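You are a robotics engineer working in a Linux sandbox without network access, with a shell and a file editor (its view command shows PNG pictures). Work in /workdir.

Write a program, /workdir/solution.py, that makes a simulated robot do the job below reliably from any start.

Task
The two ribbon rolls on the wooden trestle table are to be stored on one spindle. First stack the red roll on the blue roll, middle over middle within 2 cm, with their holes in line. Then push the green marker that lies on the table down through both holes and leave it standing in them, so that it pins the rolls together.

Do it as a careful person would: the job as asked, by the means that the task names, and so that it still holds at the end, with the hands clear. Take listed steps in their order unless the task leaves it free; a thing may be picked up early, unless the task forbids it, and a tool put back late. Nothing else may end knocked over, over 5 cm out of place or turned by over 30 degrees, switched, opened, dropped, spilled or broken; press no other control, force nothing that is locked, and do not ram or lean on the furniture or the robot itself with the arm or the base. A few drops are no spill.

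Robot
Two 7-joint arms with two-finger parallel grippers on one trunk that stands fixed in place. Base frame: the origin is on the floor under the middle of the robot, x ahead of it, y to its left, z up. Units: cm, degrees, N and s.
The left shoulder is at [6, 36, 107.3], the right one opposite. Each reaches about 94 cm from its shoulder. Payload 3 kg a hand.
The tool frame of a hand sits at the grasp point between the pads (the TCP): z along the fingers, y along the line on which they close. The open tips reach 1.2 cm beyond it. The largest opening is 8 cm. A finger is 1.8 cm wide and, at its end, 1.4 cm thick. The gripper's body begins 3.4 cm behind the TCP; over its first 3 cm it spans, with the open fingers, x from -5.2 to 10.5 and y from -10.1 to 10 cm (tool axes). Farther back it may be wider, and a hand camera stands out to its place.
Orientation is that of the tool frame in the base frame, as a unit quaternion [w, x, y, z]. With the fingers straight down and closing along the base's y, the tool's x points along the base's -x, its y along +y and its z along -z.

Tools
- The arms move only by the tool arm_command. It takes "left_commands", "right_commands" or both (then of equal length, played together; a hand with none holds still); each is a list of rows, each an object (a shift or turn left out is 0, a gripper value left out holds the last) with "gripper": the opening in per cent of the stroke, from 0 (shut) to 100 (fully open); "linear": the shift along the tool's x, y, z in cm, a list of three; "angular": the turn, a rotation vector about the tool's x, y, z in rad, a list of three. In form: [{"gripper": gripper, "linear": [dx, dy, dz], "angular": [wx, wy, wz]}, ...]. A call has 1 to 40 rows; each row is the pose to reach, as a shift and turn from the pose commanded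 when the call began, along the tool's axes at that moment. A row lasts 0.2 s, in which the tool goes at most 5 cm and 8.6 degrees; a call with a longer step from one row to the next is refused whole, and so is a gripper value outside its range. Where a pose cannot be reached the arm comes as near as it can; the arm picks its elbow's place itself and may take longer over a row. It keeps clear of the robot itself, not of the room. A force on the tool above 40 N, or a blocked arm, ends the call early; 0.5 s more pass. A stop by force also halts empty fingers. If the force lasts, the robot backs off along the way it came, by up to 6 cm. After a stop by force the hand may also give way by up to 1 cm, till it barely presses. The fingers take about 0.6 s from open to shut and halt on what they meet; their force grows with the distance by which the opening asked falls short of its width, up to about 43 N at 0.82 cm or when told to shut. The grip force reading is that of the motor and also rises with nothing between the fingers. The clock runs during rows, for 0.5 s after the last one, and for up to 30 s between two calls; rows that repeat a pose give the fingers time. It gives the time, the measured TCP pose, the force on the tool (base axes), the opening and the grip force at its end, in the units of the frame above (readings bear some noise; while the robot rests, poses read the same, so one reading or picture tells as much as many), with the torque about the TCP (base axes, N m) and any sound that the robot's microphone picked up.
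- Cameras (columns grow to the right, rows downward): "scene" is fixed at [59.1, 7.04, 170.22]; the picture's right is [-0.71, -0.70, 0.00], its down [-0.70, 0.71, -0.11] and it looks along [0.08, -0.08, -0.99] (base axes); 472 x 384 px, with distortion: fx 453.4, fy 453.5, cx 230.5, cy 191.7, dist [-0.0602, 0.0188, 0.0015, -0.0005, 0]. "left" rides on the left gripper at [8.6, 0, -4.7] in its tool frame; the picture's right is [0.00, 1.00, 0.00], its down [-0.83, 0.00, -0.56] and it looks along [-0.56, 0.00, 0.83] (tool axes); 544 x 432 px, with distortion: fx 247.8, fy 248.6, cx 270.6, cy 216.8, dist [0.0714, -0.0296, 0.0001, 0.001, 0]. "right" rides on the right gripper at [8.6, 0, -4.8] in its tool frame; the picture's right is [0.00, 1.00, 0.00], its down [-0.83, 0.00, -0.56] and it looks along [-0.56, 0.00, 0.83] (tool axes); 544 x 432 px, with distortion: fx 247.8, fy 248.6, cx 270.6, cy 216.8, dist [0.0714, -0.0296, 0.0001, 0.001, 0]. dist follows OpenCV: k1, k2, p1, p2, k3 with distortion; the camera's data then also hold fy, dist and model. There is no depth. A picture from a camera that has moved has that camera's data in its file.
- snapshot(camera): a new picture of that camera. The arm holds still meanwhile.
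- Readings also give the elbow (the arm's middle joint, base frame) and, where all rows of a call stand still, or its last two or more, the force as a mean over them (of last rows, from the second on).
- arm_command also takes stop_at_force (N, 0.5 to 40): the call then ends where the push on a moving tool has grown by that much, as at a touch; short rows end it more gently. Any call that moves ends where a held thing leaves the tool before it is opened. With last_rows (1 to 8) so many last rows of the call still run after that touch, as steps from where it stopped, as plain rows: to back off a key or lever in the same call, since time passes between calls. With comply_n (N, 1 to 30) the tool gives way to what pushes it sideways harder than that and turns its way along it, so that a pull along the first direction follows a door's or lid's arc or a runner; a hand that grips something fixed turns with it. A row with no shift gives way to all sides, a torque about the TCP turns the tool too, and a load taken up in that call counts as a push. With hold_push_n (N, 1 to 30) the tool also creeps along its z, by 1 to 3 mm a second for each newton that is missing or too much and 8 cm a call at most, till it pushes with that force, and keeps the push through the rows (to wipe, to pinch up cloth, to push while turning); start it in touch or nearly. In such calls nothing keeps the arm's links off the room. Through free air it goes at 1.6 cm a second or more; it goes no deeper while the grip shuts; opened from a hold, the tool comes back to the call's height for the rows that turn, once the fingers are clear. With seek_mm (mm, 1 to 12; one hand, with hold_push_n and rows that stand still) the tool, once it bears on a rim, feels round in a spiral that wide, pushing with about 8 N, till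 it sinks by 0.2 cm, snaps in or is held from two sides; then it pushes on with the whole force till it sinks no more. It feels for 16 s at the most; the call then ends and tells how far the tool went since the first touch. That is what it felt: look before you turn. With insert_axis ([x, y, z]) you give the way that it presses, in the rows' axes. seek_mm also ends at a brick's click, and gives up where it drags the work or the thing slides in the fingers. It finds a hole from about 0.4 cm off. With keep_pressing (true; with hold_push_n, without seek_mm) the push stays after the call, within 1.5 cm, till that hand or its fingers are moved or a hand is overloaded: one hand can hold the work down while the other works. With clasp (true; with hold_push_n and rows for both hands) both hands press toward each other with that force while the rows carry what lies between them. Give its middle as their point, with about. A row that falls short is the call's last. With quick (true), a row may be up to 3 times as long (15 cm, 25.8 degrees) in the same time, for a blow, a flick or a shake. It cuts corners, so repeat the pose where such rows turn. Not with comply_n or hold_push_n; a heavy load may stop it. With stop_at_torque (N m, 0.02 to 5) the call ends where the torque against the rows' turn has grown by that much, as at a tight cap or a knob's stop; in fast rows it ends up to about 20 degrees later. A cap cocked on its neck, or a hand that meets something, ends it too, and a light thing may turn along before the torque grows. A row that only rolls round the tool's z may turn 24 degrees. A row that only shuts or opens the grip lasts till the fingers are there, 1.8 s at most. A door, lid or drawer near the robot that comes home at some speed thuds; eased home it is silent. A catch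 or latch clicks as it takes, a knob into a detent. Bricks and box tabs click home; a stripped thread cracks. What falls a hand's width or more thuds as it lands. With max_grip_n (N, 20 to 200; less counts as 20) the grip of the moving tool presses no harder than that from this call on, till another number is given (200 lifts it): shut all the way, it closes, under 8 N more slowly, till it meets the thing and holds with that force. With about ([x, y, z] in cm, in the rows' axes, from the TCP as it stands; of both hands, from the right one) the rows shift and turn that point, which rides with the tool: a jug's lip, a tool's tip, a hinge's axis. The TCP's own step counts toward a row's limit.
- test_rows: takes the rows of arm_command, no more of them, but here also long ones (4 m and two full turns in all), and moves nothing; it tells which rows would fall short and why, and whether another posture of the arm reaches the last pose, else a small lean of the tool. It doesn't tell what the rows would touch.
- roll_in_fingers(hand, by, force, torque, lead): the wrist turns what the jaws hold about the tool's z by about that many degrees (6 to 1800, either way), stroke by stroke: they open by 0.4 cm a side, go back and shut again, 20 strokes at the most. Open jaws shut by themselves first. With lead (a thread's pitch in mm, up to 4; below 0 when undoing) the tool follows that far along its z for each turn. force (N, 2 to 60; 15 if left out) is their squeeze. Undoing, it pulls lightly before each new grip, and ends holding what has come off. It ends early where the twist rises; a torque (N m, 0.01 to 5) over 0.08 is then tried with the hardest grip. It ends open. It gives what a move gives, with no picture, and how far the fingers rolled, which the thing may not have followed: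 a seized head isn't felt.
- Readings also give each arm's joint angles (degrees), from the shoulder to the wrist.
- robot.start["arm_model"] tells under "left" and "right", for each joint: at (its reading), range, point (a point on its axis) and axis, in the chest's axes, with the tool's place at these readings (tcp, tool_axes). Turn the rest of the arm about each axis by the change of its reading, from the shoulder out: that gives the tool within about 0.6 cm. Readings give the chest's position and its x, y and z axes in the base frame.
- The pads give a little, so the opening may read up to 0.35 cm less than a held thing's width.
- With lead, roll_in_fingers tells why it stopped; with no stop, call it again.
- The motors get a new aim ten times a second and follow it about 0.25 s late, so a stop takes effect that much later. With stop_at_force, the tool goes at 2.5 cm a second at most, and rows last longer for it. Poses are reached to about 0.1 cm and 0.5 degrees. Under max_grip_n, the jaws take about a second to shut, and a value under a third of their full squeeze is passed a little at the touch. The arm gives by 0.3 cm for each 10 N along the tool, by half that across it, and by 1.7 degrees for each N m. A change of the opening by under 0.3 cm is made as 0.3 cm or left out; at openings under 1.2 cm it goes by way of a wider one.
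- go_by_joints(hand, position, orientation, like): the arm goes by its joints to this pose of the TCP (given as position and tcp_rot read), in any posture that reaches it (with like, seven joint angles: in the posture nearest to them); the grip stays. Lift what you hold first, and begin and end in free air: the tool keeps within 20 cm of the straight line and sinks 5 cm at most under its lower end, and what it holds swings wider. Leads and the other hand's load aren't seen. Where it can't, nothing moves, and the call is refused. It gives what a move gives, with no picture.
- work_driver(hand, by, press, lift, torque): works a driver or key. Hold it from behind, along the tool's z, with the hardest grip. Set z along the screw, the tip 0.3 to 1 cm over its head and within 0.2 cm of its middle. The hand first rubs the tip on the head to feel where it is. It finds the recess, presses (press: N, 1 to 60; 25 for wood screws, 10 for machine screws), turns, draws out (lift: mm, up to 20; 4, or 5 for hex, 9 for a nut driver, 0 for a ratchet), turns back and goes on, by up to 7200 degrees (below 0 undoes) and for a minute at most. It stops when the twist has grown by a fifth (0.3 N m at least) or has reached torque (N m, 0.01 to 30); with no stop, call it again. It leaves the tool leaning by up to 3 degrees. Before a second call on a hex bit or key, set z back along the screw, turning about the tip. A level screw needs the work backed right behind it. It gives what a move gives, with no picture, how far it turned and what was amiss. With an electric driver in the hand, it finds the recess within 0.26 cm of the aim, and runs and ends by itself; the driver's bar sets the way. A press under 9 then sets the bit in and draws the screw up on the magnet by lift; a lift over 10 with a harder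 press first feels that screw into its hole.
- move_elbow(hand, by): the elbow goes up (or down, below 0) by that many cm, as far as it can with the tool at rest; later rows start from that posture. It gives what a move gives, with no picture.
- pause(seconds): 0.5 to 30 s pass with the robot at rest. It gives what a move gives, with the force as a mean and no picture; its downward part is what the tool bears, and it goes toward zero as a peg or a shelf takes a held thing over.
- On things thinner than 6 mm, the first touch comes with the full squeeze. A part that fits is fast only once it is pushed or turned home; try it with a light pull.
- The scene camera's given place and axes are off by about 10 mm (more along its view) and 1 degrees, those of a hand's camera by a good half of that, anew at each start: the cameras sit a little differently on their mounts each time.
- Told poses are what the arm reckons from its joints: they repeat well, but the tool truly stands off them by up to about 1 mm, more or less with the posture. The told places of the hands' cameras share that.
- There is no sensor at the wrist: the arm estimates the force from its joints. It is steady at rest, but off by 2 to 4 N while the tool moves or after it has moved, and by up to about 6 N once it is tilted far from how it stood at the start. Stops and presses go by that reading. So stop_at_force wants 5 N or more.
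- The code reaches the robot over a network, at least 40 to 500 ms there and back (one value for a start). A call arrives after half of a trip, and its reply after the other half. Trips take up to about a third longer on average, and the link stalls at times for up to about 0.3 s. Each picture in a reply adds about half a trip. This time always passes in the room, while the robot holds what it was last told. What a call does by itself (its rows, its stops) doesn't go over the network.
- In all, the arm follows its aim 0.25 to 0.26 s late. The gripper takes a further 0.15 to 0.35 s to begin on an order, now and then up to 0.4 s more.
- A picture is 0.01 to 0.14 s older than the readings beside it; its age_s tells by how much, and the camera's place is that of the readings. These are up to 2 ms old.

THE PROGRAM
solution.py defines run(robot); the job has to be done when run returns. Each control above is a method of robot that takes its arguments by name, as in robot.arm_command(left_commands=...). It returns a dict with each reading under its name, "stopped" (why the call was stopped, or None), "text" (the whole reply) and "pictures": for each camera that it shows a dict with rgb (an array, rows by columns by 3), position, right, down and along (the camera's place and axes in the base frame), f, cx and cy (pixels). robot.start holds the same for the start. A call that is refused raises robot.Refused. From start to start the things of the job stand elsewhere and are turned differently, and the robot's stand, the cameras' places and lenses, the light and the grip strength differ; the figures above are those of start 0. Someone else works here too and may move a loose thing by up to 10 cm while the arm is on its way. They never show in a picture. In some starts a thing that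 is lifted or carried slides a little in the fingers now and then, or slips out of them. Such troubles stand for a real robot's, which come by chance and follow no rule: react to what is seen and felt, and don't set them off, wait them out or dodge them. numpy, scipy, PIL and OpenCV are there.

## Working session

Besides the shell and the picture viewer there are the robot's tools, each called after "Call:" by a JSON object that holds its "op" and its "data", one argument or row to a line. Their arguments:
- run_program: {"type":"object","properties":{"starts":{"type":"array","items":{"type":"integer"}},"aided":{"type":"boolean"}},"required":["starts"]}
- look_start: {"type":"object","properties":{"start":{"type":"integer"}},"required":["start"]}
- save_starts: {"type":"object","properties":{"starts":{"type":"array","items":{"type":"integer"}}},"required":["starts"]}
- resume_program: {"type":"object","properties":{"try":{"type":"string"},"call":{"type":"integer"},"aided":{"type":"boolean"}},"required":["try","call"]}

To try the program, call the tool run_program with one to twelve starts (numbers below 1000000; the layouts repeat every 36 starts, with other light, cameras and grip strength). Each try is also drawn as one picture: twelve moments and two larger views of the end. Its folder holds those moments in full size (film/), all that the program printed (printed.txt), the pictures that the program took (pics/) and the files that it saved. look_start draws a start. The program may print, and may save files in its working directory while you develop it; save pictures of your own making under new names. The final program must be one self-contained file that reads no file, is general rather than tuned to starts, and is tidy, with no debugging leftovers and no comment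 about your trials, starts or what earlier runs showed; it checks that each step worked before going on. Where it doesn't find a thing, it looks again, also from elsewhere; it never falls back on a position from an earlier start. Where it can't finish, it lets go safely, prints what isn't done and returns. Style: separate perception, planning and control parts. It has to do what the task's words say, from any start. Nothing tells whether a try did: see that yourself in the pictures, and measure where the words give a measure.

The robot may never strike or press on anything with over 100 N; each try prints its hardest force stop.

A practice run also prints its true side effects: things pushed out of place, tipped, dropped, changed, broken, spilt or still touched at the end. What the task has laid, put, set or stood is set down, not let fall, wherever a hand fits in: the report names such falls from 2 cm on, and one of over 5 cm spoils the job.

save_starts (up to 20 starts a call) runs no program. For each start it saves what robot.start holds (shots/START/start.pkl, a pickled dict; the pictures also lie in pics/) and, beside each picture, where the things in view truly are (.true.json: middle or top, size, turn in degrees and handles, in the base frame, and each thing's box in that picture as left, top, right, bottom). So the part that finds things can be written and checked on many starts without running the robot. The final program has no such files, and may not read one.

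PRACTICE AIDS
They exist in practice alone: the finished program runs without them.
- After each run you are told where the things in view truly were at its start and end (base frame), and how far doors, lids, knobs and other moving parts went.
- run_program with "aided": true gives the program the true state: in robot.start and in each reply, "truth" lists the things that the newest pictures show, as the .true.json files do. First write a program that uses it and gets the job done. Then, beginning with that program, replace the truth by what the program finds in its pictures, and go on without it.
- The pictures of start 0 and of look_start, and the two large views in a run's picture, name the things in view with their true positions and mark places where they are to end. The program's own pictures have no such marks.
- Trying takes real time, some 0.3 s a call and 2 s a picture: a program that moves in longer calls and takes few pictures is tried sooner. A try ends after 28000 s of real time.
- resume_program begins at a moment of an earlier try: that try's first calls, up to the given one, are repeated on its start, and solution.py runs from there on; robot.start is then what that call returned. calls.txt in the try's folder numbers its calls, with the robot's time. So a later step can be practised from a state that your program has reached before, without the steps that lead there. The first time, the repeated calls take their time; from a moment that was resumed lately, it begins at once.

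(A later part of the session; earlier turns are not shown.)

```bash
cd /workdir; wc -l src/*.py dev/logger.py; cat src/a_head.py src/b_view.py src/c_roll.py
```

```text
  166 src/a_head.py
  115 src/b_view.py
  102 src/c_roll.py
  134 src/d_marker.py
   96 src/e_stereo.py
   62 src/f_calib.py
  111 src/f_world.py
  111 src/g_arm.py
  353 src/h_plan.py
  458 src/i_control.py
   57 dev/logger.py
 1765 total
"""Stack the red ribbon roll on the blue one and pin the two with the green marker.

The file has four parts: geometry, perception, planning and control.
Lengths are in cm and angles in radians, unless a name or comment says otherwise.
"""
from dataclasses import dataclass
from itertools import product

import cv2
import numpy as np
from scipy import ndimage
from scipy.optimize import least_squares
from scipy.spatial.transform import Rotation

HANDS = ("left", "right")
UP = np.array([0.0, 0.0, 1.0])

# Nominal sizes of the things. The table's height is refined by sight and by touch.
TABLE_HEIGHT = 76.0
ROLL_RADIUS = 3.4
ROLL_HEIGHT = 2.4
HOLE_RADIUS = 1.39
MARKER_LENGTH = 13.8
MARKER_RADIUS = 0.71
MARKER_CONE = 1.95


# ======================================================================================
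# Geometry
# ======================================================================================

def unit(vector):
    return vector / np.linalg.norm(vector, axis=-1, keepdims=True)


def turn(rotvec):
    return Rotation.from_rotvec(rotvec).as_matrix()


def cross_matrix(v):
    return np.array([[0.0, -v[2], v[1]], [v[2], 0.0, -v[0]], [-v[1], v[0], 0.0]])


def heading(azimuth):
    return np.array([np.cos(azimuth), np.sin(azimuth), 0.0])


def azimuth_of(vector):
    return float(np.arctan2(vector[1], vector[0]))


def angle_between(first, second):
    return float(np.arctan2(np.linalg.norm(np.cross(first, second)), first @ second))


def swing(source, target):
    """The smallest rotation that takes one direction into another."""
    return Rotation.align_vectors(target, source)[0].as_matrix()


def plane_axes(normal):
    """Two unit vectors at right angles to each other and to the normal."""
    first = unit(np.cross(np.eye(3)[np.argmin(np.abs(normal))], normal))
    return first, np.cross(normal, first)


def spokes(normal, count):
    first, second = plane_axes(normal)
    angles = np.linspace(0, 2 * np.pi, count, endpoint=False)[:, None]
    return np.cos(angles) * first + np.sin(angles) * second


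@dataclass
class Pose:
    """A frame: its origin, and its axes as the columns of a matrix."""
    origin: np.ndarray
    axes: np.ndarray

    def shifted(self, by):
        return Pose(self.origin + by, self.axes)

    def to_base(self, points):
        return self.origin + points @ self.axes.T

    def to_local(self, points):
        return (points - self.origin) @ self.axes


def tool_pose(reading, hand):
    w, x, y, z = reading[hand + "_tcp_rot"]
    return Pose(np.array(reading[hand + "_position"], float), Rotation.from_quat([x, y, z, w]).as_matrix())


def tool_axes(azimuth, tilt):
    """Tool axes with the hand's camera on the side of the azimuth and the fingers swung
    from straight down toward that side by the tilt; the jaws close horizontally."""
    ahead = heading(azimuth)
    x = np.cos(tilt) * ahead + np.sin(tilt) * UP
    z = np.sin(tilt) * ahead - np.cos(tilt) * UP
    return np.column_stack([x, np.cross(z, x), z])


@dataclass
class Thing:
    """Something round, by a point on its axis and the direction of that axis."""
    point: np.ndarray
    axis: np.ndarray

    def seen_from(self, pose):
        return type(self)(pose.to_local(self.point), self.axis @ pose.axes)

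    def carried_by(self, pose):
        return type(self)(pose.to_base(self.point), pose.axes @ self.axis)

    def gripped_by(self, tool):
        """This thing in the tool frame, once the jaws have drawn it to their middle and into line."""
        local = self.seen_from(tool)
        along = local.point @ local.axis
        axis = unit(local.axis * [1, 0, 1])
        return type(self)((local.point - along * local.axis) * [1, 0, 1] + along * axis, axis)

    def near(self, other, distance, degrees):
        return (np.linalg.norm(self.point - other.point) < distance
                and angle_between(self.axis, other.axis) < np.radians(degrees))

    def bring_along(self, pose, goal):
        """Where a frame that is fixed to this thing gets to when the thing goes to the goal."""
        rotation = swing(self.axis, goal.axis)
        return Pose(goal.point + rotation @ (pose.origin - self.point), rotation @ pose.axes)


class Roll(Thing):
    """A roll, by the middle of its upper face and that face's normal."""

    def distance(self, points):
        along = (points - self.point) @ self.axis
        radial = np.linalg.norm(points - self.point - along[..., None] * self.axis, axis=-1)
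        beyond = np.abs(along + ROLL_HEIGHT / 2) - ROLL_HEIGHT / 2
        return np.hypot(np.maximum(radial - ROLL_RADIUS, 0), np.maximum(beyond, 0))

    def balls(self):
        radius = ROLL_HEIGHT / 2
        middles = self.point - radius * self.axis + (ROLL_RADIUS - radius) * spokes(self.axis, 8)
        return np.column_stack([middles, np.full(len(middles), radius)])


class Marker(Thing):
    """The marker, by its middle and the direction toward its pointed end."""

    def end(self, sense):
        """The pointed end (sense 1) or the capped one (sense -1)."""
        return self.point + sense * MARKER_LENGTH / 2 * self.axis

    def nearest_to(self, place):
        return self.point + ((place - self.point) @ self.axis) * self.axis

    def distance(self, points):
        offset = points - self.point
        along = np.clip(offset @ self.axis, -MARKER_LENGTH / 2, MARKER_LENGTH / 2)
        return np.linalg.norm(offset - along[..., None] * self.axis, axis=-1) - MARKER_RADIUS

    def balls(self):
        middles = self.point + np.linspace(-1, 1, 9)[:, None] * (MARKER_LENGTH / 2 - MARKER_RADIUS) * self.axis
        return np.column_stack([middles, np.full(len(middles), MARKER_RADIUS)])


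# ======================================================================================
# Perception
# ======================================================================================

class View:
    """One picture with its camera. `told` is the camera's pose as given, `pose` as corrected."""

    def __init__(self, name, picture):
        self.name = name
        self.rgb = np.asarray(picture["rgb"], np.float32)
        self.focal = np.array([picture["f"], picture.get("fy", picture["f"])])
        self.centre = np.array([picture["cx"], picture["cy"]])
        self.distortion = np.array(picture.get("dist", np.zeros(5)), float)
        axes = np.column_stack([picture["right"], picture["down"], picture["along"]])
        self.told = Pose(np.array(picture["position"], float), Rotation.from_matrix(axes).as_matrix())
        self.pose = self.told

    def project(self, points):
        """Pixels of base-frame points; those outside the lens's field get negative ones."""
        local = self.pose.to_local(points)
        depth = np.maximum(local[..., 2], 1e-3)
        x, y = local[..., 0] / depth, local[..., 1] / depth
        r2 = np.minimum(x * x + y * y, 3.0)
        k1, k2, p1, p2, k3 = self.distortion
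        radial = 1 + r2 * (k1 + r2 * (k2 + r2 * k3))
        bent = np.stack([x * radial + 2 * p1 * x * y + p2 * (r2 + 2 * x * x),
                         y * radial + p1 * (r2 + 2 * y * y) + 2 * p2 * x * y], axis=-1)
        return np.where((r2 < 3.0)[..., None], bent * self.focal + self.centre, -1e3)

    def shows(self, pixels, border=2):
        height, width = self.rgb.shape[:2]
        u, v = pixels[..., 0], pixels[..., 1]
        return (u >= border) & (u < width - 1 - border) & (v >= border) & (v < height - 1 - border)

    def sample(self, pixels, image=None):
        """Values at a two-dimensional array of pixels."""
        return cv2.remap(self.rgb if image is None else image, pixels.astype(np.float32), None,
                         cv2.INTER_LINEAR, borderMode=cv2.BORDER_REPLICATE)

    def flatten(self, middle, half, step, normal=UP):
        """The picture laid onto a square in a plane: its points, colours and where it is seen."""
        first, second = plane_axes(normal)
        ticks = np.arange(-half, half + step / 2, step)
        points = middle + ticks[None, :, None] * first + ticks[:, None, None] * second
        pixels = self.project(points)
        return points, self.sample(pixels), self.shows(pixels)

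    def pixel_size(self, point):
        return float(np.linalg.norm(point - self.pose.origin) / self.focal[0])


def tint(rgb, colour):
    """How purely each pixel has the named colour; wood, white and grey give zero or less."""
    r, g, b = np.moveaxis(rgb, -1, 0)
    if colour == "red":
        return (r - g - 3 * np.maximum(g - b, 0)) / (r + 20) - 0.17
    if colour == "blue":
        return (b - 0.65 * r - 0.55 * g) / (b + 20)
    return (g - 0.75 * r - 0.35 * b) / (g + 20)


def edge_field(rgb, faint):
    """For each pixel, the cosine and sine of twice the direction across the edge there, shrunk
    where the colour changes by less than `faint` from pixel to pixel."""
    gx, gy = (cv2.Sobel(rgb, cv2.CV_32F, *order) / 8 for order in ((1, 0), (0, 1)))
    xx, yy, xy = (np.sum(product, axis=-1) for product in (gx * gx, gy * gy, gx * gy))
    return np.dstack([xx - yy, 2 * xy]) / (xx + yy + np.float32(faint) ** 2)[..., None]


def find_edges(view, points, across, reach, image=None, sign=0):
    """Search `reach` pixels to either side of each model point for the strongest edge.

    `across` points over the edge in space. With a sign, only a rise (1) or a fall (-1) of a
    one-channel image counts. Gives the edges' pixels, the search directions and the strengths.
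    """
    pixels = view.project(points)
    directions = unit(view.project(points + 0.01 * across) - pixels + 1e-9)
    sideways = directions[:, ::-1] * [1, -1]
    offsets = np.arange(-reach - 2.0, reach + 2.25, 0.5)
    lines = pixels[:, None] + offsets[None, :, None] * directions[:, None]
    profile = sum(view.sample(lines + side * sideways[:, None], image) for side in (-1, 0, 1)) / 3
    slope = 2 * ndimage.gaussian_filter1d(profile, 1.4, axis=1, order=1)
    strength = (sign * slope if sign else np.linalg.norm(slope, axis=-1))
    best = 4 + np.argmax(strength[:, 4:-4], axis=1)
    rows = np.arange(len(points))
    before, peak, after = (strength[rows, best + k] for k in (-1, 0, 1))
    is_peak = (peak >= before) & (peak >= after) & view.shows(pixels, 3)
    fraction = np.clip((before - after) / np.minimum(2 * (before - 2 * peak + after), -1e-6), -0.5, 0.5)
    found = pixels + (offsets[best] + 0.5 * fraction)[:, None] * directions
    return found, directions, np.where(is_peak, peak, 0.0)


def fit_outline(view, outline, guess, slack, reaches, image=None, sign=0, least=2.0):
    """Fit a model's edges to a picture.

    `outline(parameters)` gives the edge points and the directions across them; `slack` says how
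    far each parameter may be from the guess. Gives the parameters and which points lie on an edge.
    """
    guess = np.asarray(guess, float)
    parameters = guess
    for reach in reaches:
        found, directions, strength = find_edges(view, *outline(parameters), reach, image, sign)
        weight = (strength > least).astype(float)

        def misses(trial):
            return np.sum((view.project(outline(trial)[0]) - found) * directions, axis=1)

        def residuals(trial):
            return np.concatenate([weight * misses(trial), 0.5 * (trial - guess) / slack])

        parameters = least_squares(residuals, parameters, loss="cauchy", f_scale=max(0.4, reach / 5),
                                   max_nfev=12).x
    return parameters, (np.abs(misses(parameters)) < 1.0) & (weight > 0)


def ring_candidates(view, middle, reach, colour, normal=UP, count=4):
    """Places in a plane where the picture has the two circles of a roll's face, the best first."""
    step = 0.1 if reach < 15 and view.pixel_size(middle) < 0.12 else 0.2
    points, rgb, seen = view.flatten(middle, reach + 4.5, step, normal)
    rgb = cv2.GaussianBlur(rgb, (0, 0), 0.12 / step)
    edges = edge_field(rgb, 50.0 * step) * seen[..., None]
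    ticks = np.arange(-round(4.4 / step), round(4.4 / step) + 1) * step
    radius, angle = np.hypot(*np.meshgrid(ticks, ticks)), np.arctan2(*np.meshgrid(ticks, ticks)[::-1])

    def average(image, kernel, factor=1.0):
        return cv2.filter2D(image, -1, (kernel * factor / kernel.sum()).astype(np.float32))

    def roundness(size):
        band = np.exp(-0.5 * ((radius - size) / 0.1) ** 2)
        return average(edges[..., 0], band, np.cos(2 * angle)) + average(edges[..., 1], band, np.sin(2 * angle))

    coloured = average((tint(rgb, colour) > 0.05).astype(np.float32) * seen.astype(np.float32),
                       (radius > HOLE_RADIUS) & (radius < ROLL_RADIUS))
    score = np.sqrt(np.maximum(roundness(HOLE_RADIUS), 0) * np.maximum(roundness(ROLL_RADIUS), 0))
    score *= 0.6 + 0.4 * coloured
    peaks = (score == ndimage.maximum_filter(score, int(1.0 / step))) & (score > 0.1)
    peaks &= np.linalg.norm(points - middle, axis=-1) <= reach
    return points[peaks][np.argsort(-score[peaks])[:count]]


def fit_roll(view, guess, may_lean=False):
    """Fit the rim and the hole of a roll's upper face. Gives the roll and the share of edge found."""
    count = 60
    first, second = plane_axes(guess.axis)
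    ring = spokes(guess.axis, count)
    radii = np.repeat([HOLE_RADIUS, ROLL_RADIUS], count)[:, None]

    def leaned(parameters):
        return turn(parameters[3] * first + parameters[4] * second)

    def outline(parameters):
        outward = np.tile(ring @ leaned(parameters).T, (2, 1))
        return parameters[:3] + radii * outward, outward

    give = 0.5 if may_lean else 1e-4
    wide = max(2.0, 0.3 / view.pixel_size(guess.point))
    parameters, on_edge = fit_outline(view, outline, [*guess.point, 0, 0], np.array([3, 3, 3, give, give]),
                                      (wide, wide, max(1.5, wide / 2), 1.5))
    support = min(on_edge[:count].mean(), on_edge[count:].mean() + 0.15)
    return Roll(parameters[:3], leaned(parameters) @ guess.axis), support


def roll_has_colour(view, roll, colour):
    """Whether the face has the colour or, where it glares, the wall that shows has."""
    ring = spokes(roll.axis, 40)
    face = np.stack([roll.point + size * ring for size in (1.8, 2.4, 3.0)])
    rgb = view.sample(view.project(face))
    coloured = tint(rgb, colour) > 0.05
    if coloured.mean() > 0.5:
        return True
    facing = ring @ unit(view.pose.origin - roll.point) > 0.2
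    if not facing.any() or (coloured | (rgb.min(axis=-1) > 0.6 * rgb.max(axis=-1))).mean() < 0.8:
        return False
    wall = np.stack([roll.point + ROLL_RADIUS * ring[facing] - depth * roll.axis for depth in (0.8, 1.6)])
    return (tint(view.sample(view.project(wall)), colour) > 0.05).mean() > 0.5


def find_roll(view, colour, middle, reach, normal=UP, may_lean=False):
    """The roll of that colour whose face lies within `reach` of `middle`, about in its plane."""
    best, best_support = None, 0.6
    for place in ring_candidates(view, middle, reach, colour, normal):
        roll, support = fit_roll(view, Roll(place, normal), may_lean)
        if support > best_support and roll_has_colour(view, roll, colour):
            best, best_support = roll, support
            if support > 0.85:
                break
    return best


def find_held_roll(view, tool, last):
    """The red roll between the fingers, which may have slid or swung since it was `last` known."""
    jaw = tool.axes[:, 1]
    for pitch in np.radians([0, 12, -12, 24, -24, 36, -36]):
        normal = turn(pitch * jaw) @ last.axis
        for drop in (0.0, 0.5, 1.0, -0.5):
            for place in ring_candidates(view, last.point - drop * normal, 1.8, "red", normal, count=1):
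                roll, support = fit_roll(view, Roll(place, normal), may_lean=True)
                if support > 0.7 and abs((roll.point - tool.origin) @ jaw) < 0.8:
                    return roll
    return None


def find_lower_roll(view, upper):
    """The blue roll under the red one, from the foot of its wall where that faces the camera."""
    ring = spokes(UP, 72)
    ring = ring[ring @ unit((view.pose.origin - upper.point) * [1, 1, 0]) > 0.4]
    level = upper.point[2] - 2 * ROLL_HEIGHT
    blue = (100 * np.clip(tint(cv2.GaussianBlur(view.rgb, (0, 0), 0.7), "blue"), -0.2, 0.2)).astype(np.float32)

    def outline(place):
        return np.append(place, level) + ROLL_RADIUS * ring, ring

    wide = 1.0 / view.pixel_size(upper.point)
    place, on_edge = fit_outline(view, outline, upper.point[:2], 2.0, (wide, wide / 2, 2.0), blue, -1)
    return Roll(np.append(place, level + ROLL_HEIGHT), UP) if on_edge.mean() > 0.6 else None
```

```bash
cd /workdir; cat src/d_marker.py src/e_stereo.py
```

```text
def find_lying_marker(view, middle, reach):
    """The green rod of the marker's size that lies in the level plane through `middle`."""
    step = 0.08 if reach < 15 else 0.15
    points, rgb, seen = view.flatten(middle, reach + MARKER_LENGTH / 2 + 1, step)
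    green = (tint(cv2.GaussianBlur(rgb, (0, 0), 0.8), "green") > 0.0) & seen
    green = ndimage.binary_closing(ndimage.binary_opening(green), iterations=int(0.25 / step))
    labels, _ = ndimage.label(green)
    cut_off = set(labels[ndimage.binary_dilation(~seen, iterations=2)])
    best, best_miss = None, 1.5
    for label in 1 + np.flatnonzero(np.bincount(labels.ravel())[1:] * step ** 2 > 6.0):
        body = points[labels == label]
        centroid = body.mean(axis=0)
        axis = np.linalg.svd(body - centroid, full_matrices=False)[2][0]
        along = (body - centroid) @ axis
        low, high = along.min(), along.max()
        width = len(body) * step ** 2 / (high - low)
        spread = np.std((body - centroid) @ np.cross(UP, axis))
        miss = abs(high - low - MARKER_LENGTH + 0.2)
        if miss < best_miss and 0.7 < width < 2.4 and spread < 0.75 and label not in cut_off:
            pointed = 1 if np.sum(along > high - 1.5) < np.sum(along < low + 1.5) else -1
            best, best_miss = Marker(centroid + axis * ((low + high) / 2 + 0.15 * pointed), pointed * axis), miss
    return best


def marker_outline(markers, eye, stations):
    """For a batch of markers, the points of the outline as seen from `eye`, at these distances from
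    the middle toward the tip, and the directions that lead out of it there."""
    half = MARKER_LENGTH / 2

    def radius(at):
        return np.interp(at, [-half, -half + 0.6, -1.5, -1.1, half - MARKER_CONE, half],
                         MARKER_RADIUS * np.array([0.7, 1.07, 1.07, 1.0, 1.0, 0.06]))[:, None]

    point, axis = markers.point[:, None], markers.axis[:, None]
    aside = unit(np.cross(axis, point - eye))
    spine, taper = point + stations[:, None] * axis, (radius(stations - 0.05) - radius(stations + 0.05)) / 0.1
    return (np.concatenate([spine + side * radius(stations) * aside for side in (1, -1)], axis=1),
            np.concatenate([unit(side * aside + taper * axis) for side in (1, -1)], axis=1))


class MarkerMatch:
    """Scores poses of the marker by how well a stretch of it agrees with a picture: green within the
    outline and none outside it or past the stretch's end, and an edge along it. The best score is 1."""

    def __init__(self, view, sense, stretch):
        self.view, self.sense = view, sense
        self.stations = sense * (MARKER_LENGTH / 2 - stretch)
        smooth = cv2.GaussianBlur(view.rgb, (0, 0), 0.9)
        self.green = np.clip(0.5 + 12 * tint(smooth, "green"), 0, 1).astype(np.float32)
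        self.edges = cv2.GaussianBlur(edge_field(smooth, 6.0), (0, 0), 0.7)

    def scores(self, markers):
        view = self.view
        points, outward = marker_outline(markers, view.pose.origin, self.stations)
        inside, outside = view.project(points - 0.2 * outward), view.project(points + 0.2 * outward)
        steps = self.sense * np.array([-0.5, -0.25, 0.25, 0.5])[:, None]
        at_end = view.sample(view.project(markers.end(self.sense)[:, None] + steps * markers.axis[:, None]), self.green)
        x, y = np.moveaxis(unit(outside - inside + 1e-9), -1, 0)
        edges = view.sample((inside + outside) / 2, self.edges)
        along_outline = (view.sample(inside, self.green) - view.sample(outside, self.green)
                         + edges[..., 0] * (x * x - y * y) + edges[..., 1] * 2 * x * y)
        return 0.45 * np.mean(along_outline * view.shows(outside), axis=1) + at_end @ [0.05, 0.05, -0.05, -0.05]

    def search(self, build, ticks, reluctance=0.0):
        """The best of the markers that `build` makes from a grid of values, which is then made finer.
        `reluctance` is what each value costs. Gives the marker, its values and its score."""
        for _ in range(3):
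            values = np.stack(np.meshgrid(*ticks), axis=-1).reshape(-1, len(ticks))
            markers = build(*values.T[..., None])
            scores = self.scores(markers) - np.sum(np.abs(values) * reluctance, axis=1)
            best = int(np.argmax(scores))
            ticks = [value + np.linspace(-1, 1, 7) * (old[1] - old[0]) for value, old in zip(values[best], ticks)]
        return Marker(markers.point[best], markers.axis[best]), values[best], float(scores[best])


def marker_through(end, other_point, sense):
    """The marker that has that end at a place and passes through another point."""
    outward = unit(end - other_point)
    return Marker(end - MARKER_LENGTH / 2 * outward, sense * outward)


def find_marker_end(view, tool, last, sense):
    """Where the holding hand's camera sees the free end of the marker. It can't tell the distance well,
    so it gives the place on the marker's `last` axis that lies in that direction, and also a rough
    measure of how much farther away the end seems to be."""
    eye, pinch = view.pose.origin, last.nearest_to(tool.origin)
    reach = np.linalg.norm(last.end(sense) - pinch)

    def on_axis(slide, aside):
        return last.end(sense) + slide * sense * last.axis + aside * tool.axes[:, 1]

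    def build(slide, aside, farther):
        end = on_axis(slide, aside)
        return marker_through(end + farther * unit(end - eye), pinch, sense)

    ticks = np.arange(3.5, MARKER_LENGTH, 0.12) - reach, np.linspace(-0.32, 0.32, 9), np.linspace(-3, 4, 8)
    _, values, score = MarkerMatch(view, sense, np.linspace(0.15, 3.0, 14)).search(build, ticks, [0.01, 0, 0.02])
    return (on_axis(*values[:2]), values[2]) if score > 0.35 else (None, 0.0)


def find_held_marker(view, tool, last, sense, other_eye):
    """The marker between the fingers, as the free hand's camera sees it from the side. Its free end
    lies on the line from `other_eye` through the place where the `last` marker has it."""
    pinch, normal = last.nearest_to(tool.origin), np.cross(tool.axes[:, 1], last.axis)
    reach = np.linalg.norm(last.end(sense) - pinch)
    stretch = np.linspace(0.8, MARKER_LENGTH - 0.8, 30)

    def build(farther, sink):
        end = last.end(sense) + farther * unit(last.end(sense) - other_eye)
        return marker_through(end, pinch + sink * normal, sense)

    match = MarkerMatch(view, sense, stretch[np.abs(stretch - reach) > 1.5])
    marker, _, score = match.search(build, (np.arange(-6, 6, 0.15), np.arange(-1.5, 1.6, 0.15)))
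    return marker if score > 0.25 else None


def find_standing_marker(view, stack):
    """The marker standing on the table in the hole of the stack, with either end down."""
    first, second = plane_axes(UP)
    play = HOLE_RADIUS - MARKER_RADIUS
    ticks = np.linspace(-play, play, 11), np.linspace(-play, play, 11), np.linspace(-1.6, 0.8, 7)

    def search(down):
        def build(x, y, foot):
            offset = np.clip(x, -play, play) * first + np.clip(y, -play, play) * second
            return marker_through(stack.point - 2 * ROLL_HEIGHT * UP + foot * offset, stack.point + offset, down)

        stretch = np.linspace(0.2, MARKER_LENGTH - 2 * ROLL_HEIGHT - 0.3, 24)
        return MarkerMatch(view, -down, stretch).search(build, ticks)

    marker, _, score = max(search(1), search(-1), key=lambda found: found[2])
    return marker if score > 0.6 else None


def finger_free(view):
    """The part of a hand camera's picture in which the fingers don't show while they are nearly shut."""
    rows, columns = np.indices(view.rgb.shape[:2])
    below = (rows - view.centre[1]) / view.focal[1]
    aside = np.abs(columns - view.centre[0]) / view.focal[0]
    return (below < 0.23) | (aside > 0.19 + 0.52 * below)


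def measure_depth(reference, others, table):
    """Points in space for the textured pixels of a picture, by comparing it with pictures taken a
    few cm beside it on level planes from below the table to high above it.
    Also gives the area that each point stands for."""
    height = reference.pose.origin[2] - table
    levels = reference.pose.origin[2] - 1 / np.linspace(1 / (height + 7), 1 / (height - 28), 110)
    rows, columns = np.indices(reference.rgb.shape[:2])
    matrix = np.array([[reference.focal[0], 0, reference.centre[0]], [0, reference.focal[1], reference.centre[1]],
                       [0, 0, 1]])
    pixels = np.stack([columns, rows], axis=-1).reshape(-1, 1, 2).astype(np.float32)
    rays = cv2.undistortPoints(pixels, matrix, reference.distortion).reshape(*rows.shape, 2)
    rays = np.dstack([rays, np.ones(rows.shape)]) @ reference.pose.axes.T
    rays /= np.maximum(-rays[..., 2:], 0.2)

    def detail(view):
        grey = np.log(view.rgb.mean(axis=-1) + 15)
        return cv2.GaussianBlur(grey, (0, 0), 0.8) - cv2.GaussianBlur(grey, (0, 0), 3.0)

    def window(image):
        return cv2.blur(image, (9, 9))

    own = detail(reference)
    energy = window(own * own)
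    coarse = cv2.resize(rays, None, fx=0.125, fy=0.125, interpolation=cv2.INTER_AREA)
    matches = np.ones((len(levels), *rows.shape), np.float32)
    for other in others:
        theirs = np.where(finger_free(other), detail(other), 0).astype(np.float32)
        for match, level in zip(matches, levels):
            pixels = other.project(reference.pose.origin + (reference.pose.origin[2] - level) * coarse)
            pixels = cv2.resize(pixels.astype(np.float32), rows.shape[::-1])
            warped = cv2.remap(theirs, pixels, None, cv2.INTER_LINEAR)
            np.minimum(match, 2 * window(own * warped) / (energy + window(warped * warped) + 2e-5), out=match)
    best, peak = matches.argmax(axis=0), matches.max(axis=0)
    rival = np.where(np.abs(np.arange(len(levels))[:, None, None] - best) > 4, matches, -1).max(axis=0)
    sure = (peak > 0.7) & (rival < peak - 0.12) & (best > 0) & (best < len(levels) - 1) & finger_free(reference)
    points = reference.pose.origin + (reference.pose.origin[2] - levels[best])[..., None] * rays
    return points[sure], (np.linalg.norm(points[sure] - reference.pose.origin, axis=1) / reference.focal[0]) ** 2


class Surroundings:
    """How far the table extends and what stands on it, on a grid of 1 cm, from measured points."""
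    CORNER = np.array([0.0, -130.0])
    SHAPE = (135, 260, 50)
    LOWEST = 4

    def __init__(self):
        self.covered = np.zeros(self.SHAPE, np.float32)
        self.room = np.full(self.SHAPE, 99.0, np.float32)
        self.inland = np.zeros(self.SHAPE[:2])
        self.bare = np.zeros(self.SHAPE[:2], bool)
        self.table = TABLE_HEIGHT

    def add(self, points, areas, table):
        """Take in the points of one survey."""
        on_table = np.abs(points[:, 2] - table) < 2.5
        level = np.median(points[on_table, 2]) if on_table.any() else table
        cells = np.column_stack([points[:, :2] - self.CORNER, points[:, 2] - level + 0.5])
        covered = np.histogramdd(cells, self.SHAPE, [(0, size) for size in self.SHAPE], weights=areas)[0]
        self.table, self.covered = table, np.maximum(self.covered, covered)
        solid = (self.covered > 0.15) & (27 * ndimage.uniform_filter(self.covered, 3) > 2.5)
        self.find_top(solid[:, :, 0])
        solid[:, :, :self.LOWEST] = False
        if solid.any():
            columns = np.logical_or.accumulate(solid[:, :, ::-1], axis=2)[:, :, ::-1]
            self.room = ndimage.distance_transform_edt(~columns) - 0.5

    def find_top(self, level):
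        labels, count = ndimage.label(ndimage.binary_closing(level, iterations=4))
        if count:
            self.bare = ndimage.binary_fill_holes(labels == 1 + np.argmax(np.bincount(labels.ravel())[1:]))
            hull = cv2.convexHull(np.argwhere(self.bare)[:, ::-1].astype(np.int32))
            self.inland = ndimage.distance_transform_edt(cv2.fillConvexPoly(np.zeros(level.shape, np.uint8), hull, 1))

    def distance(self, points):
        """How far the points are from anything that stands on the table."""
        cells = np.concatenate([points[..., :2] - self.CORNER - 0.5, points[..., 2:] - self.table], axis=-1)
        return ndimage.map_coordinates(self.room, np.moveaxis(cells, -1, 0), order=1, mode="nearest")

    def distance_to_edge(self, point):
        """How far inside the table's edge a point lies; zero if it isn't over the table."""
        return float(ndimage.map_coordinates(self.inland, (point[:2] - self.CORNER - 0.5)[:, None], order=1)[0])

    def places(self, border):
        """Places where the table was seen, at least that far from its edge."""
        cells = 2 * np.argwhere((self.bare & (self.inland >= border))[::2, ::2])
        return np.column_stack([cells + self.CORNER + 0.5, np.full(len(cells), self.table)])
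```

```bash
cd /workdir; cat src/f_calib.py src/f_world.py src/g_arm.py
```

```text
class Calibration:
    """A Kalman filter over the table's height, the places of the rolls and the way the hand cameras
    sit on their mounts. A roll that lies still and is seen from several sides tells all of them."""
    PLACE = {"red": slice(1, 3), "blue": slice(3, 5)}
    MOUNT = {"left": slice(5, 11), "right": slice(11, 17)}
    ANYWHERE = 100.0

    def __init__(self):
        self.state = np.concatenate([[TABLE_HEIGHT], np.zeros(16)])
        self.covariance = np.diag(np.array([0.12] + 4 * [self.ANYWHERE] + 2 * ([0.3, 0.3, 0.7] + 3 * [0.007])) ** 2)

    @property
    def table(self):
        return float(self.state[0])

    def correct(self, view):
        if view.name in self.MOUNT:
            mount = self.state[self.MOUNT[view.name]]
            view.pose = Pose(view.told.to_base(mount[:3]), view.told.axes @ turn(mount[3:]))
        return view

    def is_sure_of(self, hand):
        return np.sqrt(np.diag(self.covariance)[self.MOUNT[hand]][:2]).max() < 0.17

    def release(self, colour):
        """Give up what is known of the place of a roll that has moved."""
        place = self.PLACE[colour]
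        self.covariance[place, :] = self.covariance[:, place] = 0
        self.covariance[place, place] = self.ANYWHERE ** 2 * np.eye(2)

    def add(self, view, colour, roll, layer):
        """Take in a roll that lies on the table (layer 1) or on the other roll (layer 2).
        Gives the improved roll, or None if the sighting doesn't fit that height."""
        place, seen = self.PLACE[colour], view.pose.to_local(roll.point)
        distance, ray = np.linalg.norm(seen), unit(seen)
        noise = ((0.05 + 0.002 * distance) ** 2 * np.eye(3)
                 + (0.05 + 0.0003 * distance ** 2) ** 2 * np.outer(ray, ray))
        slopes = np.zeros((3, len(self.state)))
        slopes[:, 0], slopes[:, place] = view.pose.axes[2], view.pose.axes[:2].T
        slopes[:, self.MOUNT[view.name]] = np.hstack([-np.eye(3), cross_matrix(seen)])
        surprise = seen - view.pose.to_local(np.append(self.state[place], self.table + layer * ROLL_HEIGHT))
        for _ in range(2):
            weights = np.linalg.inv(slopes @ self.covariance @ slopes.T + noise)
            if surprise @ weights @ surprise < 16:
                self.update(slopes, weights, surprise)
                self.correct(view)
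                return Roll(np.append(self.state[place], self.table + layer * ROLL_HEIGHT), UP)
            self.release(colour)
        return None

    def add_touch(self, height):
        """Take in the height at which the fingertips met the table."""
        weight = 1 / (self.covariance[0, 0] + 0.1 ** 2)
        self.update(np.eye(1, len(self.state)), np.array([[weight]]), np.array([height - self.table]))

    def update(self, slopes, weights, surprise):
        gain = self.covariance @ slopes.T @ weights
        self.state = self.state + gain @ surprise
        self.covariance = self.covariance - gain @ slopes @ self.covariance
        self.covariance = (self.covariance + self.covariance.T) / 2


class World:
    """What is known of the things of the job and of their surroundings."""
    NAMES = ("red", "blue", "marker")

    def __init__(self):
        self.calibration = Calibration()
        self.surroundings = Surroundings()
        self.things = {}

    @property
    def table(self):
        return self.calibration.table

    def view(self, reply, camera):
        return self.calibration.correct(View(camera, reply["pictures"][camera]))

    def layer(self, roll):
        """1 for a roll that lies on the table, 2 for one that lies on another roll."""
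        return int(np.clip(round((roll.point[2] - self.table) / ROLL_HEIGHT), 1, 2))

    def stack_offset(self):
        """How far the red roll lies off the blue one's middle; infinite if it isn't lying on it."""
        red, blue = self.things.get("red"), self.things.get("blue")
        if red is None or blue is None or self.layer(red) != 2 or angle_between(red.axis, UP) > 0.01:
            return np.inf
        return float(np.linalg.norm((red.point - blue.point)[:2]))

    def is_pinned(self):
        """Whether the marker stands in the holes of both rolls."""
        marker = self.things.get("marker")
        if marker is None or self.stack_offset() > 1.6 or abs(marker.axis[2]) < 0.85:
            return False
        return all(marker.distance(self.things[colour].point) < HOLE_RADIUS - MARKER_RADIUS for colour in ("red", "blue"))

    def hole(self):
        """The place on the table under both holes."""
        return np.append((self.things["red"].point + self.things["blue"].point)[:2] / 2, self.table)

    def distance_to_things(self, points, skip):
        distances = [thing.distance(points) for name, thing in self.things.items() if name not in skip]
        return np.min(distances or [np.full(points.shape[:-1], 99.0)], axis=0)

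    def place(self, name, thing):
        """Note where the robot has put a thing, or with None that it is no longer where it was."""
        if name != "marker":
            self.calibration.release(name)
        if thing is None:
            self.things.pop(name, None)
        else:
            self.things[name] = thing

    def add_survey(self, views):
        """Measure the surroundings in a row of pictures, leaving out the things of the job."""
        views = [self.calibration.correct(view) for view in views]
        clouds = [measure_depth(view, (before, after), self.table)
                  for before, view, after in zip(views, views[1:], views[2:])]
        points, areas = map(np.concatenate, zip(*clouds))
        other = (self.distance_to_things(points - 1.5 * UP, ()) > 1.5) | (points[:, 2] < self.table + 1)
        self.surroundings.add(points[other], areas[other], self.table)

    def sight(self, view, name, around=None, reach=2.5):
        """Look for a thing within `reach` of a place, by default its last one, and note it if found."""
        last = self.things.get(name)
        around = last.point if around is None else around
        if name == "marker":
            thing = self.sight_marker(view, around, reach)
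        else:
            thing = self.sight_roll(view, name, around, reach, self.layer(last) if last else 1)
        if thing is not None:
            self.things[name] = thing
        return thing

    def sight_marker(self, view, around, reach):
        if view.name in HANDS and self.stack_offset() < np.inf:
            standing = find_standing_marker(view, self.things["red"])
            if standing is not None:
                return standing
        return find_lying_marker(view, np.append(around[:2], self.table + MARKER_RADIUS), reach)

    def sight_roll(self, view, colour, around, reach, layer):
        close = view.name in HANDS and np.linalg.norm(around - view.pose.origin) < 32
        for tried in (layer, 3 - layer) if close and colour == "red" else (layer,):
            height = self.table + tried * ROLL_HEIGHT
            roll = find_roll(view, colour, np.append(around[:2], height), reach)
            if roll is None:
                continue
            if view.name in HANDS:
                roll = self.calibration.add(view, colour, roll, self.layer(roll) if close else tried)
            else:
                ray = roll.point - view.pose.origin
                roll = Roll(view.pose.origin + ray * (height - view.pose.origin[2]) / ray[2], UP)
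            if roll is not None:
                return roll
        return None

    def sight_known(self, view):
        """Refresh every thing that this picture shows about where it was."""
        for name in list(self.things):
            if view.shows(view.project(self.things[name].point), 10):
                self.sight(view, name, reach=4.5)

    def sight_stack(self, view, reach=2.5):
        """Look at the red roll and, if it lies on the blue one, at that too."""
        red = self.sight(view, "red", reach=reach)
        if red is not None and self.layer(red) == 2:
            blue = find_lower_roll(view, red)
            if blue is not None:
                self.place("blue", blue)
        return red


# ======================================================================================
# Planning
# ======================================================================================

# Balls (x, y, z, radius) in the tool frame that enclose the gripper's body, its camera and the wrist.
HAND_BALLS = np.array(
    [[0, y, z, 2.3] for y in np.linspace(-8.2, 8.2, 9) for z in (-5.6, -8.4)]
    + [[-4.0, 0, z, 1.8] for z in (-5.4, -7.2)]
    + [[9.1, 0, -6.4, 2.1], [5.5, 0, -8.2, 1.2], [-3, 6.5, -13.3, 2.8], [0, -7.5, -12, 2.5]]
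    + [[0, 0, z, 5.0] for z in (-14, -19, -25)])
WHOLE_HAND = np.array([[0, 0, 0, 10.0], [0, 0, -9, 12.5], [0, 0, -20, 8.0]])
ARM_RADII = np.array([6.0, 6.0, 7.0, 7.5, 7.5, 8.0, 7.5])
CAMERA_PLACE = np.array([8.6, 0.0, -4.7])
FULL_OPENING = 8.0


def tip_depth(axes, opening):
    """How far the lowest corner of the fingertips lies under the tool's point."""
    x, y, z = axes[2]
    return 0.9 * abs(x) + (opening / 2 + 1.4) * abs(y) - 1.2 * z


def finger_balls(opening):
    return np.array([[0, side * (opening / 2 + out), z, radius] for side in (-1, 1)
                     for out, z, radius in ((0.7, 0.3, 0.9), (1.6, -2.2, 1.2))])


class Arm:
    """Kinematics of one arm; every method takes a whole batch of postures."""
    STRAIGHT_ELBOW = np.radians(29)

    def __init__(self, start, hand):
        model = start["arm_model"][hand]
        chest = Pose(np.array(start["chest position"]), np.array(start["chest axes"]).T)
        self.zero = np.radians(model["at"])
        self.low, self.high = np.radians(model["range"]).T
        self.points = chest.to_base(np.array(model["point"]))
        self.axes = unit(np.array(model["axis"]) @ chest.axes.T)
        tool = Rotation.from_matrix(chest.axes @ np.array(model["tool_axes"]).T).as_matrix()
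        self.tool = Pose(chest.to_base(np.array(model["tcp"])), tool)
        self.shoulder = self.points[0]
        self.length = np.linalg.norm(np.diff(self.points[[0, 3, 5]], axis=0), axis=1).sum()
        self.wrist = self.tool.to_local(self.points[5])

    def may_reach(self, pose):
        """Whether the arm is long enough for a pose. The wrist lies on a circle round the tool's axis."""
        shoulder = pose.to_local(self.shoulder)
        return np.hypot(np.hypot(*shoulder[:2]) - np.hypot(*self.wrist[:2]), shoulder[2] - self.wrist[2]) < self.length

    def forward(self, postures):
        """The tool's origins and axes, and each joint's point and axis."""
        axes, shift = np.tile(np.eye(3), (len(postures), 1, 1)), np.zeros((len(postures), 3))
        joint_points, joint_axes = [], []
        for point, axis, angle in zip(self.points, self.axes, (postures - self.zero).T):
            joint_points.append(axes @ point + shift)
            joint_axes.append(axes @ axis)
            cross, angle = cross_matrix(axis), angle[:, None, None]
            axes = axes @ (np.eye(3) + np.sin(angle) * cross + (1 - np.cos(angle)) * (cross @ cross))
            shift = joint_points[-1] - axes @ point
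        return (axes @ self.tool.origin + shift, axes @ self.tool.axes,
                np.stack(joint_points, axis=1), np.stack(joint_axes, axis=1))

    def pose(self, posture):
        origins, axes = self.forward(posture[None])[:2]
        return Pose(origins[0], axes[0])

    def balls(self, postures, on_tool):
        """Middles and radii of the balls that enclose the arm, with those given in the tool frame."""
        origins, axes, points, joint_axes = self.forward(postures)
        elbow, wrist = points[:, 3], points[:, 5]
        links = [wrist + 6 * joint_axes[:, 5], wrist - 6 * joint_axes[:, 5],
                 *(wrist + share * (elbow - wrist) for share in (0.25, 0.5, 0.75, 1.0)), (elbow + self.shoulder) / 2]
        tool = origins[:, None] + np.einsum("nij,kj->nki", axes, on_tool[:, :3])
        return np.concatenate([tool, np.stack(links, axis=1)], axis=1), np.concatenate([on_tool[:, 3], ARM_RADII])

    def margin(self, postures):
        """How far the postures keep from the nearest end of a joint's range."""
        return np.minimum(postures - self.low, self.high - postures).min(axis=-1)

    def inverse(self, origins, axes, seeds, stay=False, lever=30.0):
        """Postures for tool poses and whether they reach them. They keep off the joints' ends and
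        have the elbow up or, with `stay`, remain near the seeds. `lever` weighs the orientation."""
        postures = seeds.copy()
        rest = seeds if stay else np.zeros_like(seeds)
        pull = np.full(7, 0.02) if stay else np.array([0, 0, 0.03, 0, 0.008, 0, 0])
        low, high = self.low + 0.45, self.high - 0.45
        for _ in range(40):
            tips, tool, points, joint_axes = self.forward(postures)
            twist = Rotation.from_matrix(axes @ tool.transpose(0, 2, 1)).as_rotvec()
            miss = np.hstack([origins - tips, lever * twist])
            jacobian = np.concatenate([np.cross(joint_axes, tips[:, None] - points), lever * joint_axes], axis=2)
            excess = np.clip(postures, low, high) - postures
            stiffness = 0.3 * (excess != 0)
            damping = 0.05 + 2 * np.linalg.norm(miss, axis=1, keepdims=True)
            hessian = jacobian @ jacobian.transpose(0, 2, 1) + (pull + stiffness + damping)[:, :, None] * np.eye(7)
            gradient = np.einsum("nij,nj->ni", jacobian, miss) + pull * (rest - postures) + stiffness * excess
            step = np.linalg.solve(hessian, gradient[..., None])[..., 0]
            step *= np.minimum(1, 0.35 / (np.abs(step).max(axis=1, keepdims=True) + 1e-9))
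            postures = np.clip(postures + step, self.low, self.high)
            postures[:, 3] = np.maximum(postures[:, 3], self.STRAIGHT_ELBOW)
        return postures, np.linalg.norm(miss, axis=1) < 0.05

    def seeds(self, origins):
        """First guesses for `inverse`: the arm aimed at each place, with the wrist turned in four ways."""
        offset = origins - self.shoulder
        aimed = np.radians([0, 20, 0, 85, 0, 50, 0]) + np.zeros((4, len(origins), 7))
        aimed[:, :, 0] = np.sign(self.axes[0, 2]) * np.arctan2(offset[:, 1], offset[:, 0])
        aimed[:, :, 6] = np.linspace(self.low[6] + 0.6, self.high[6] - 0.6, 4)[:, None]
        return aimed
```

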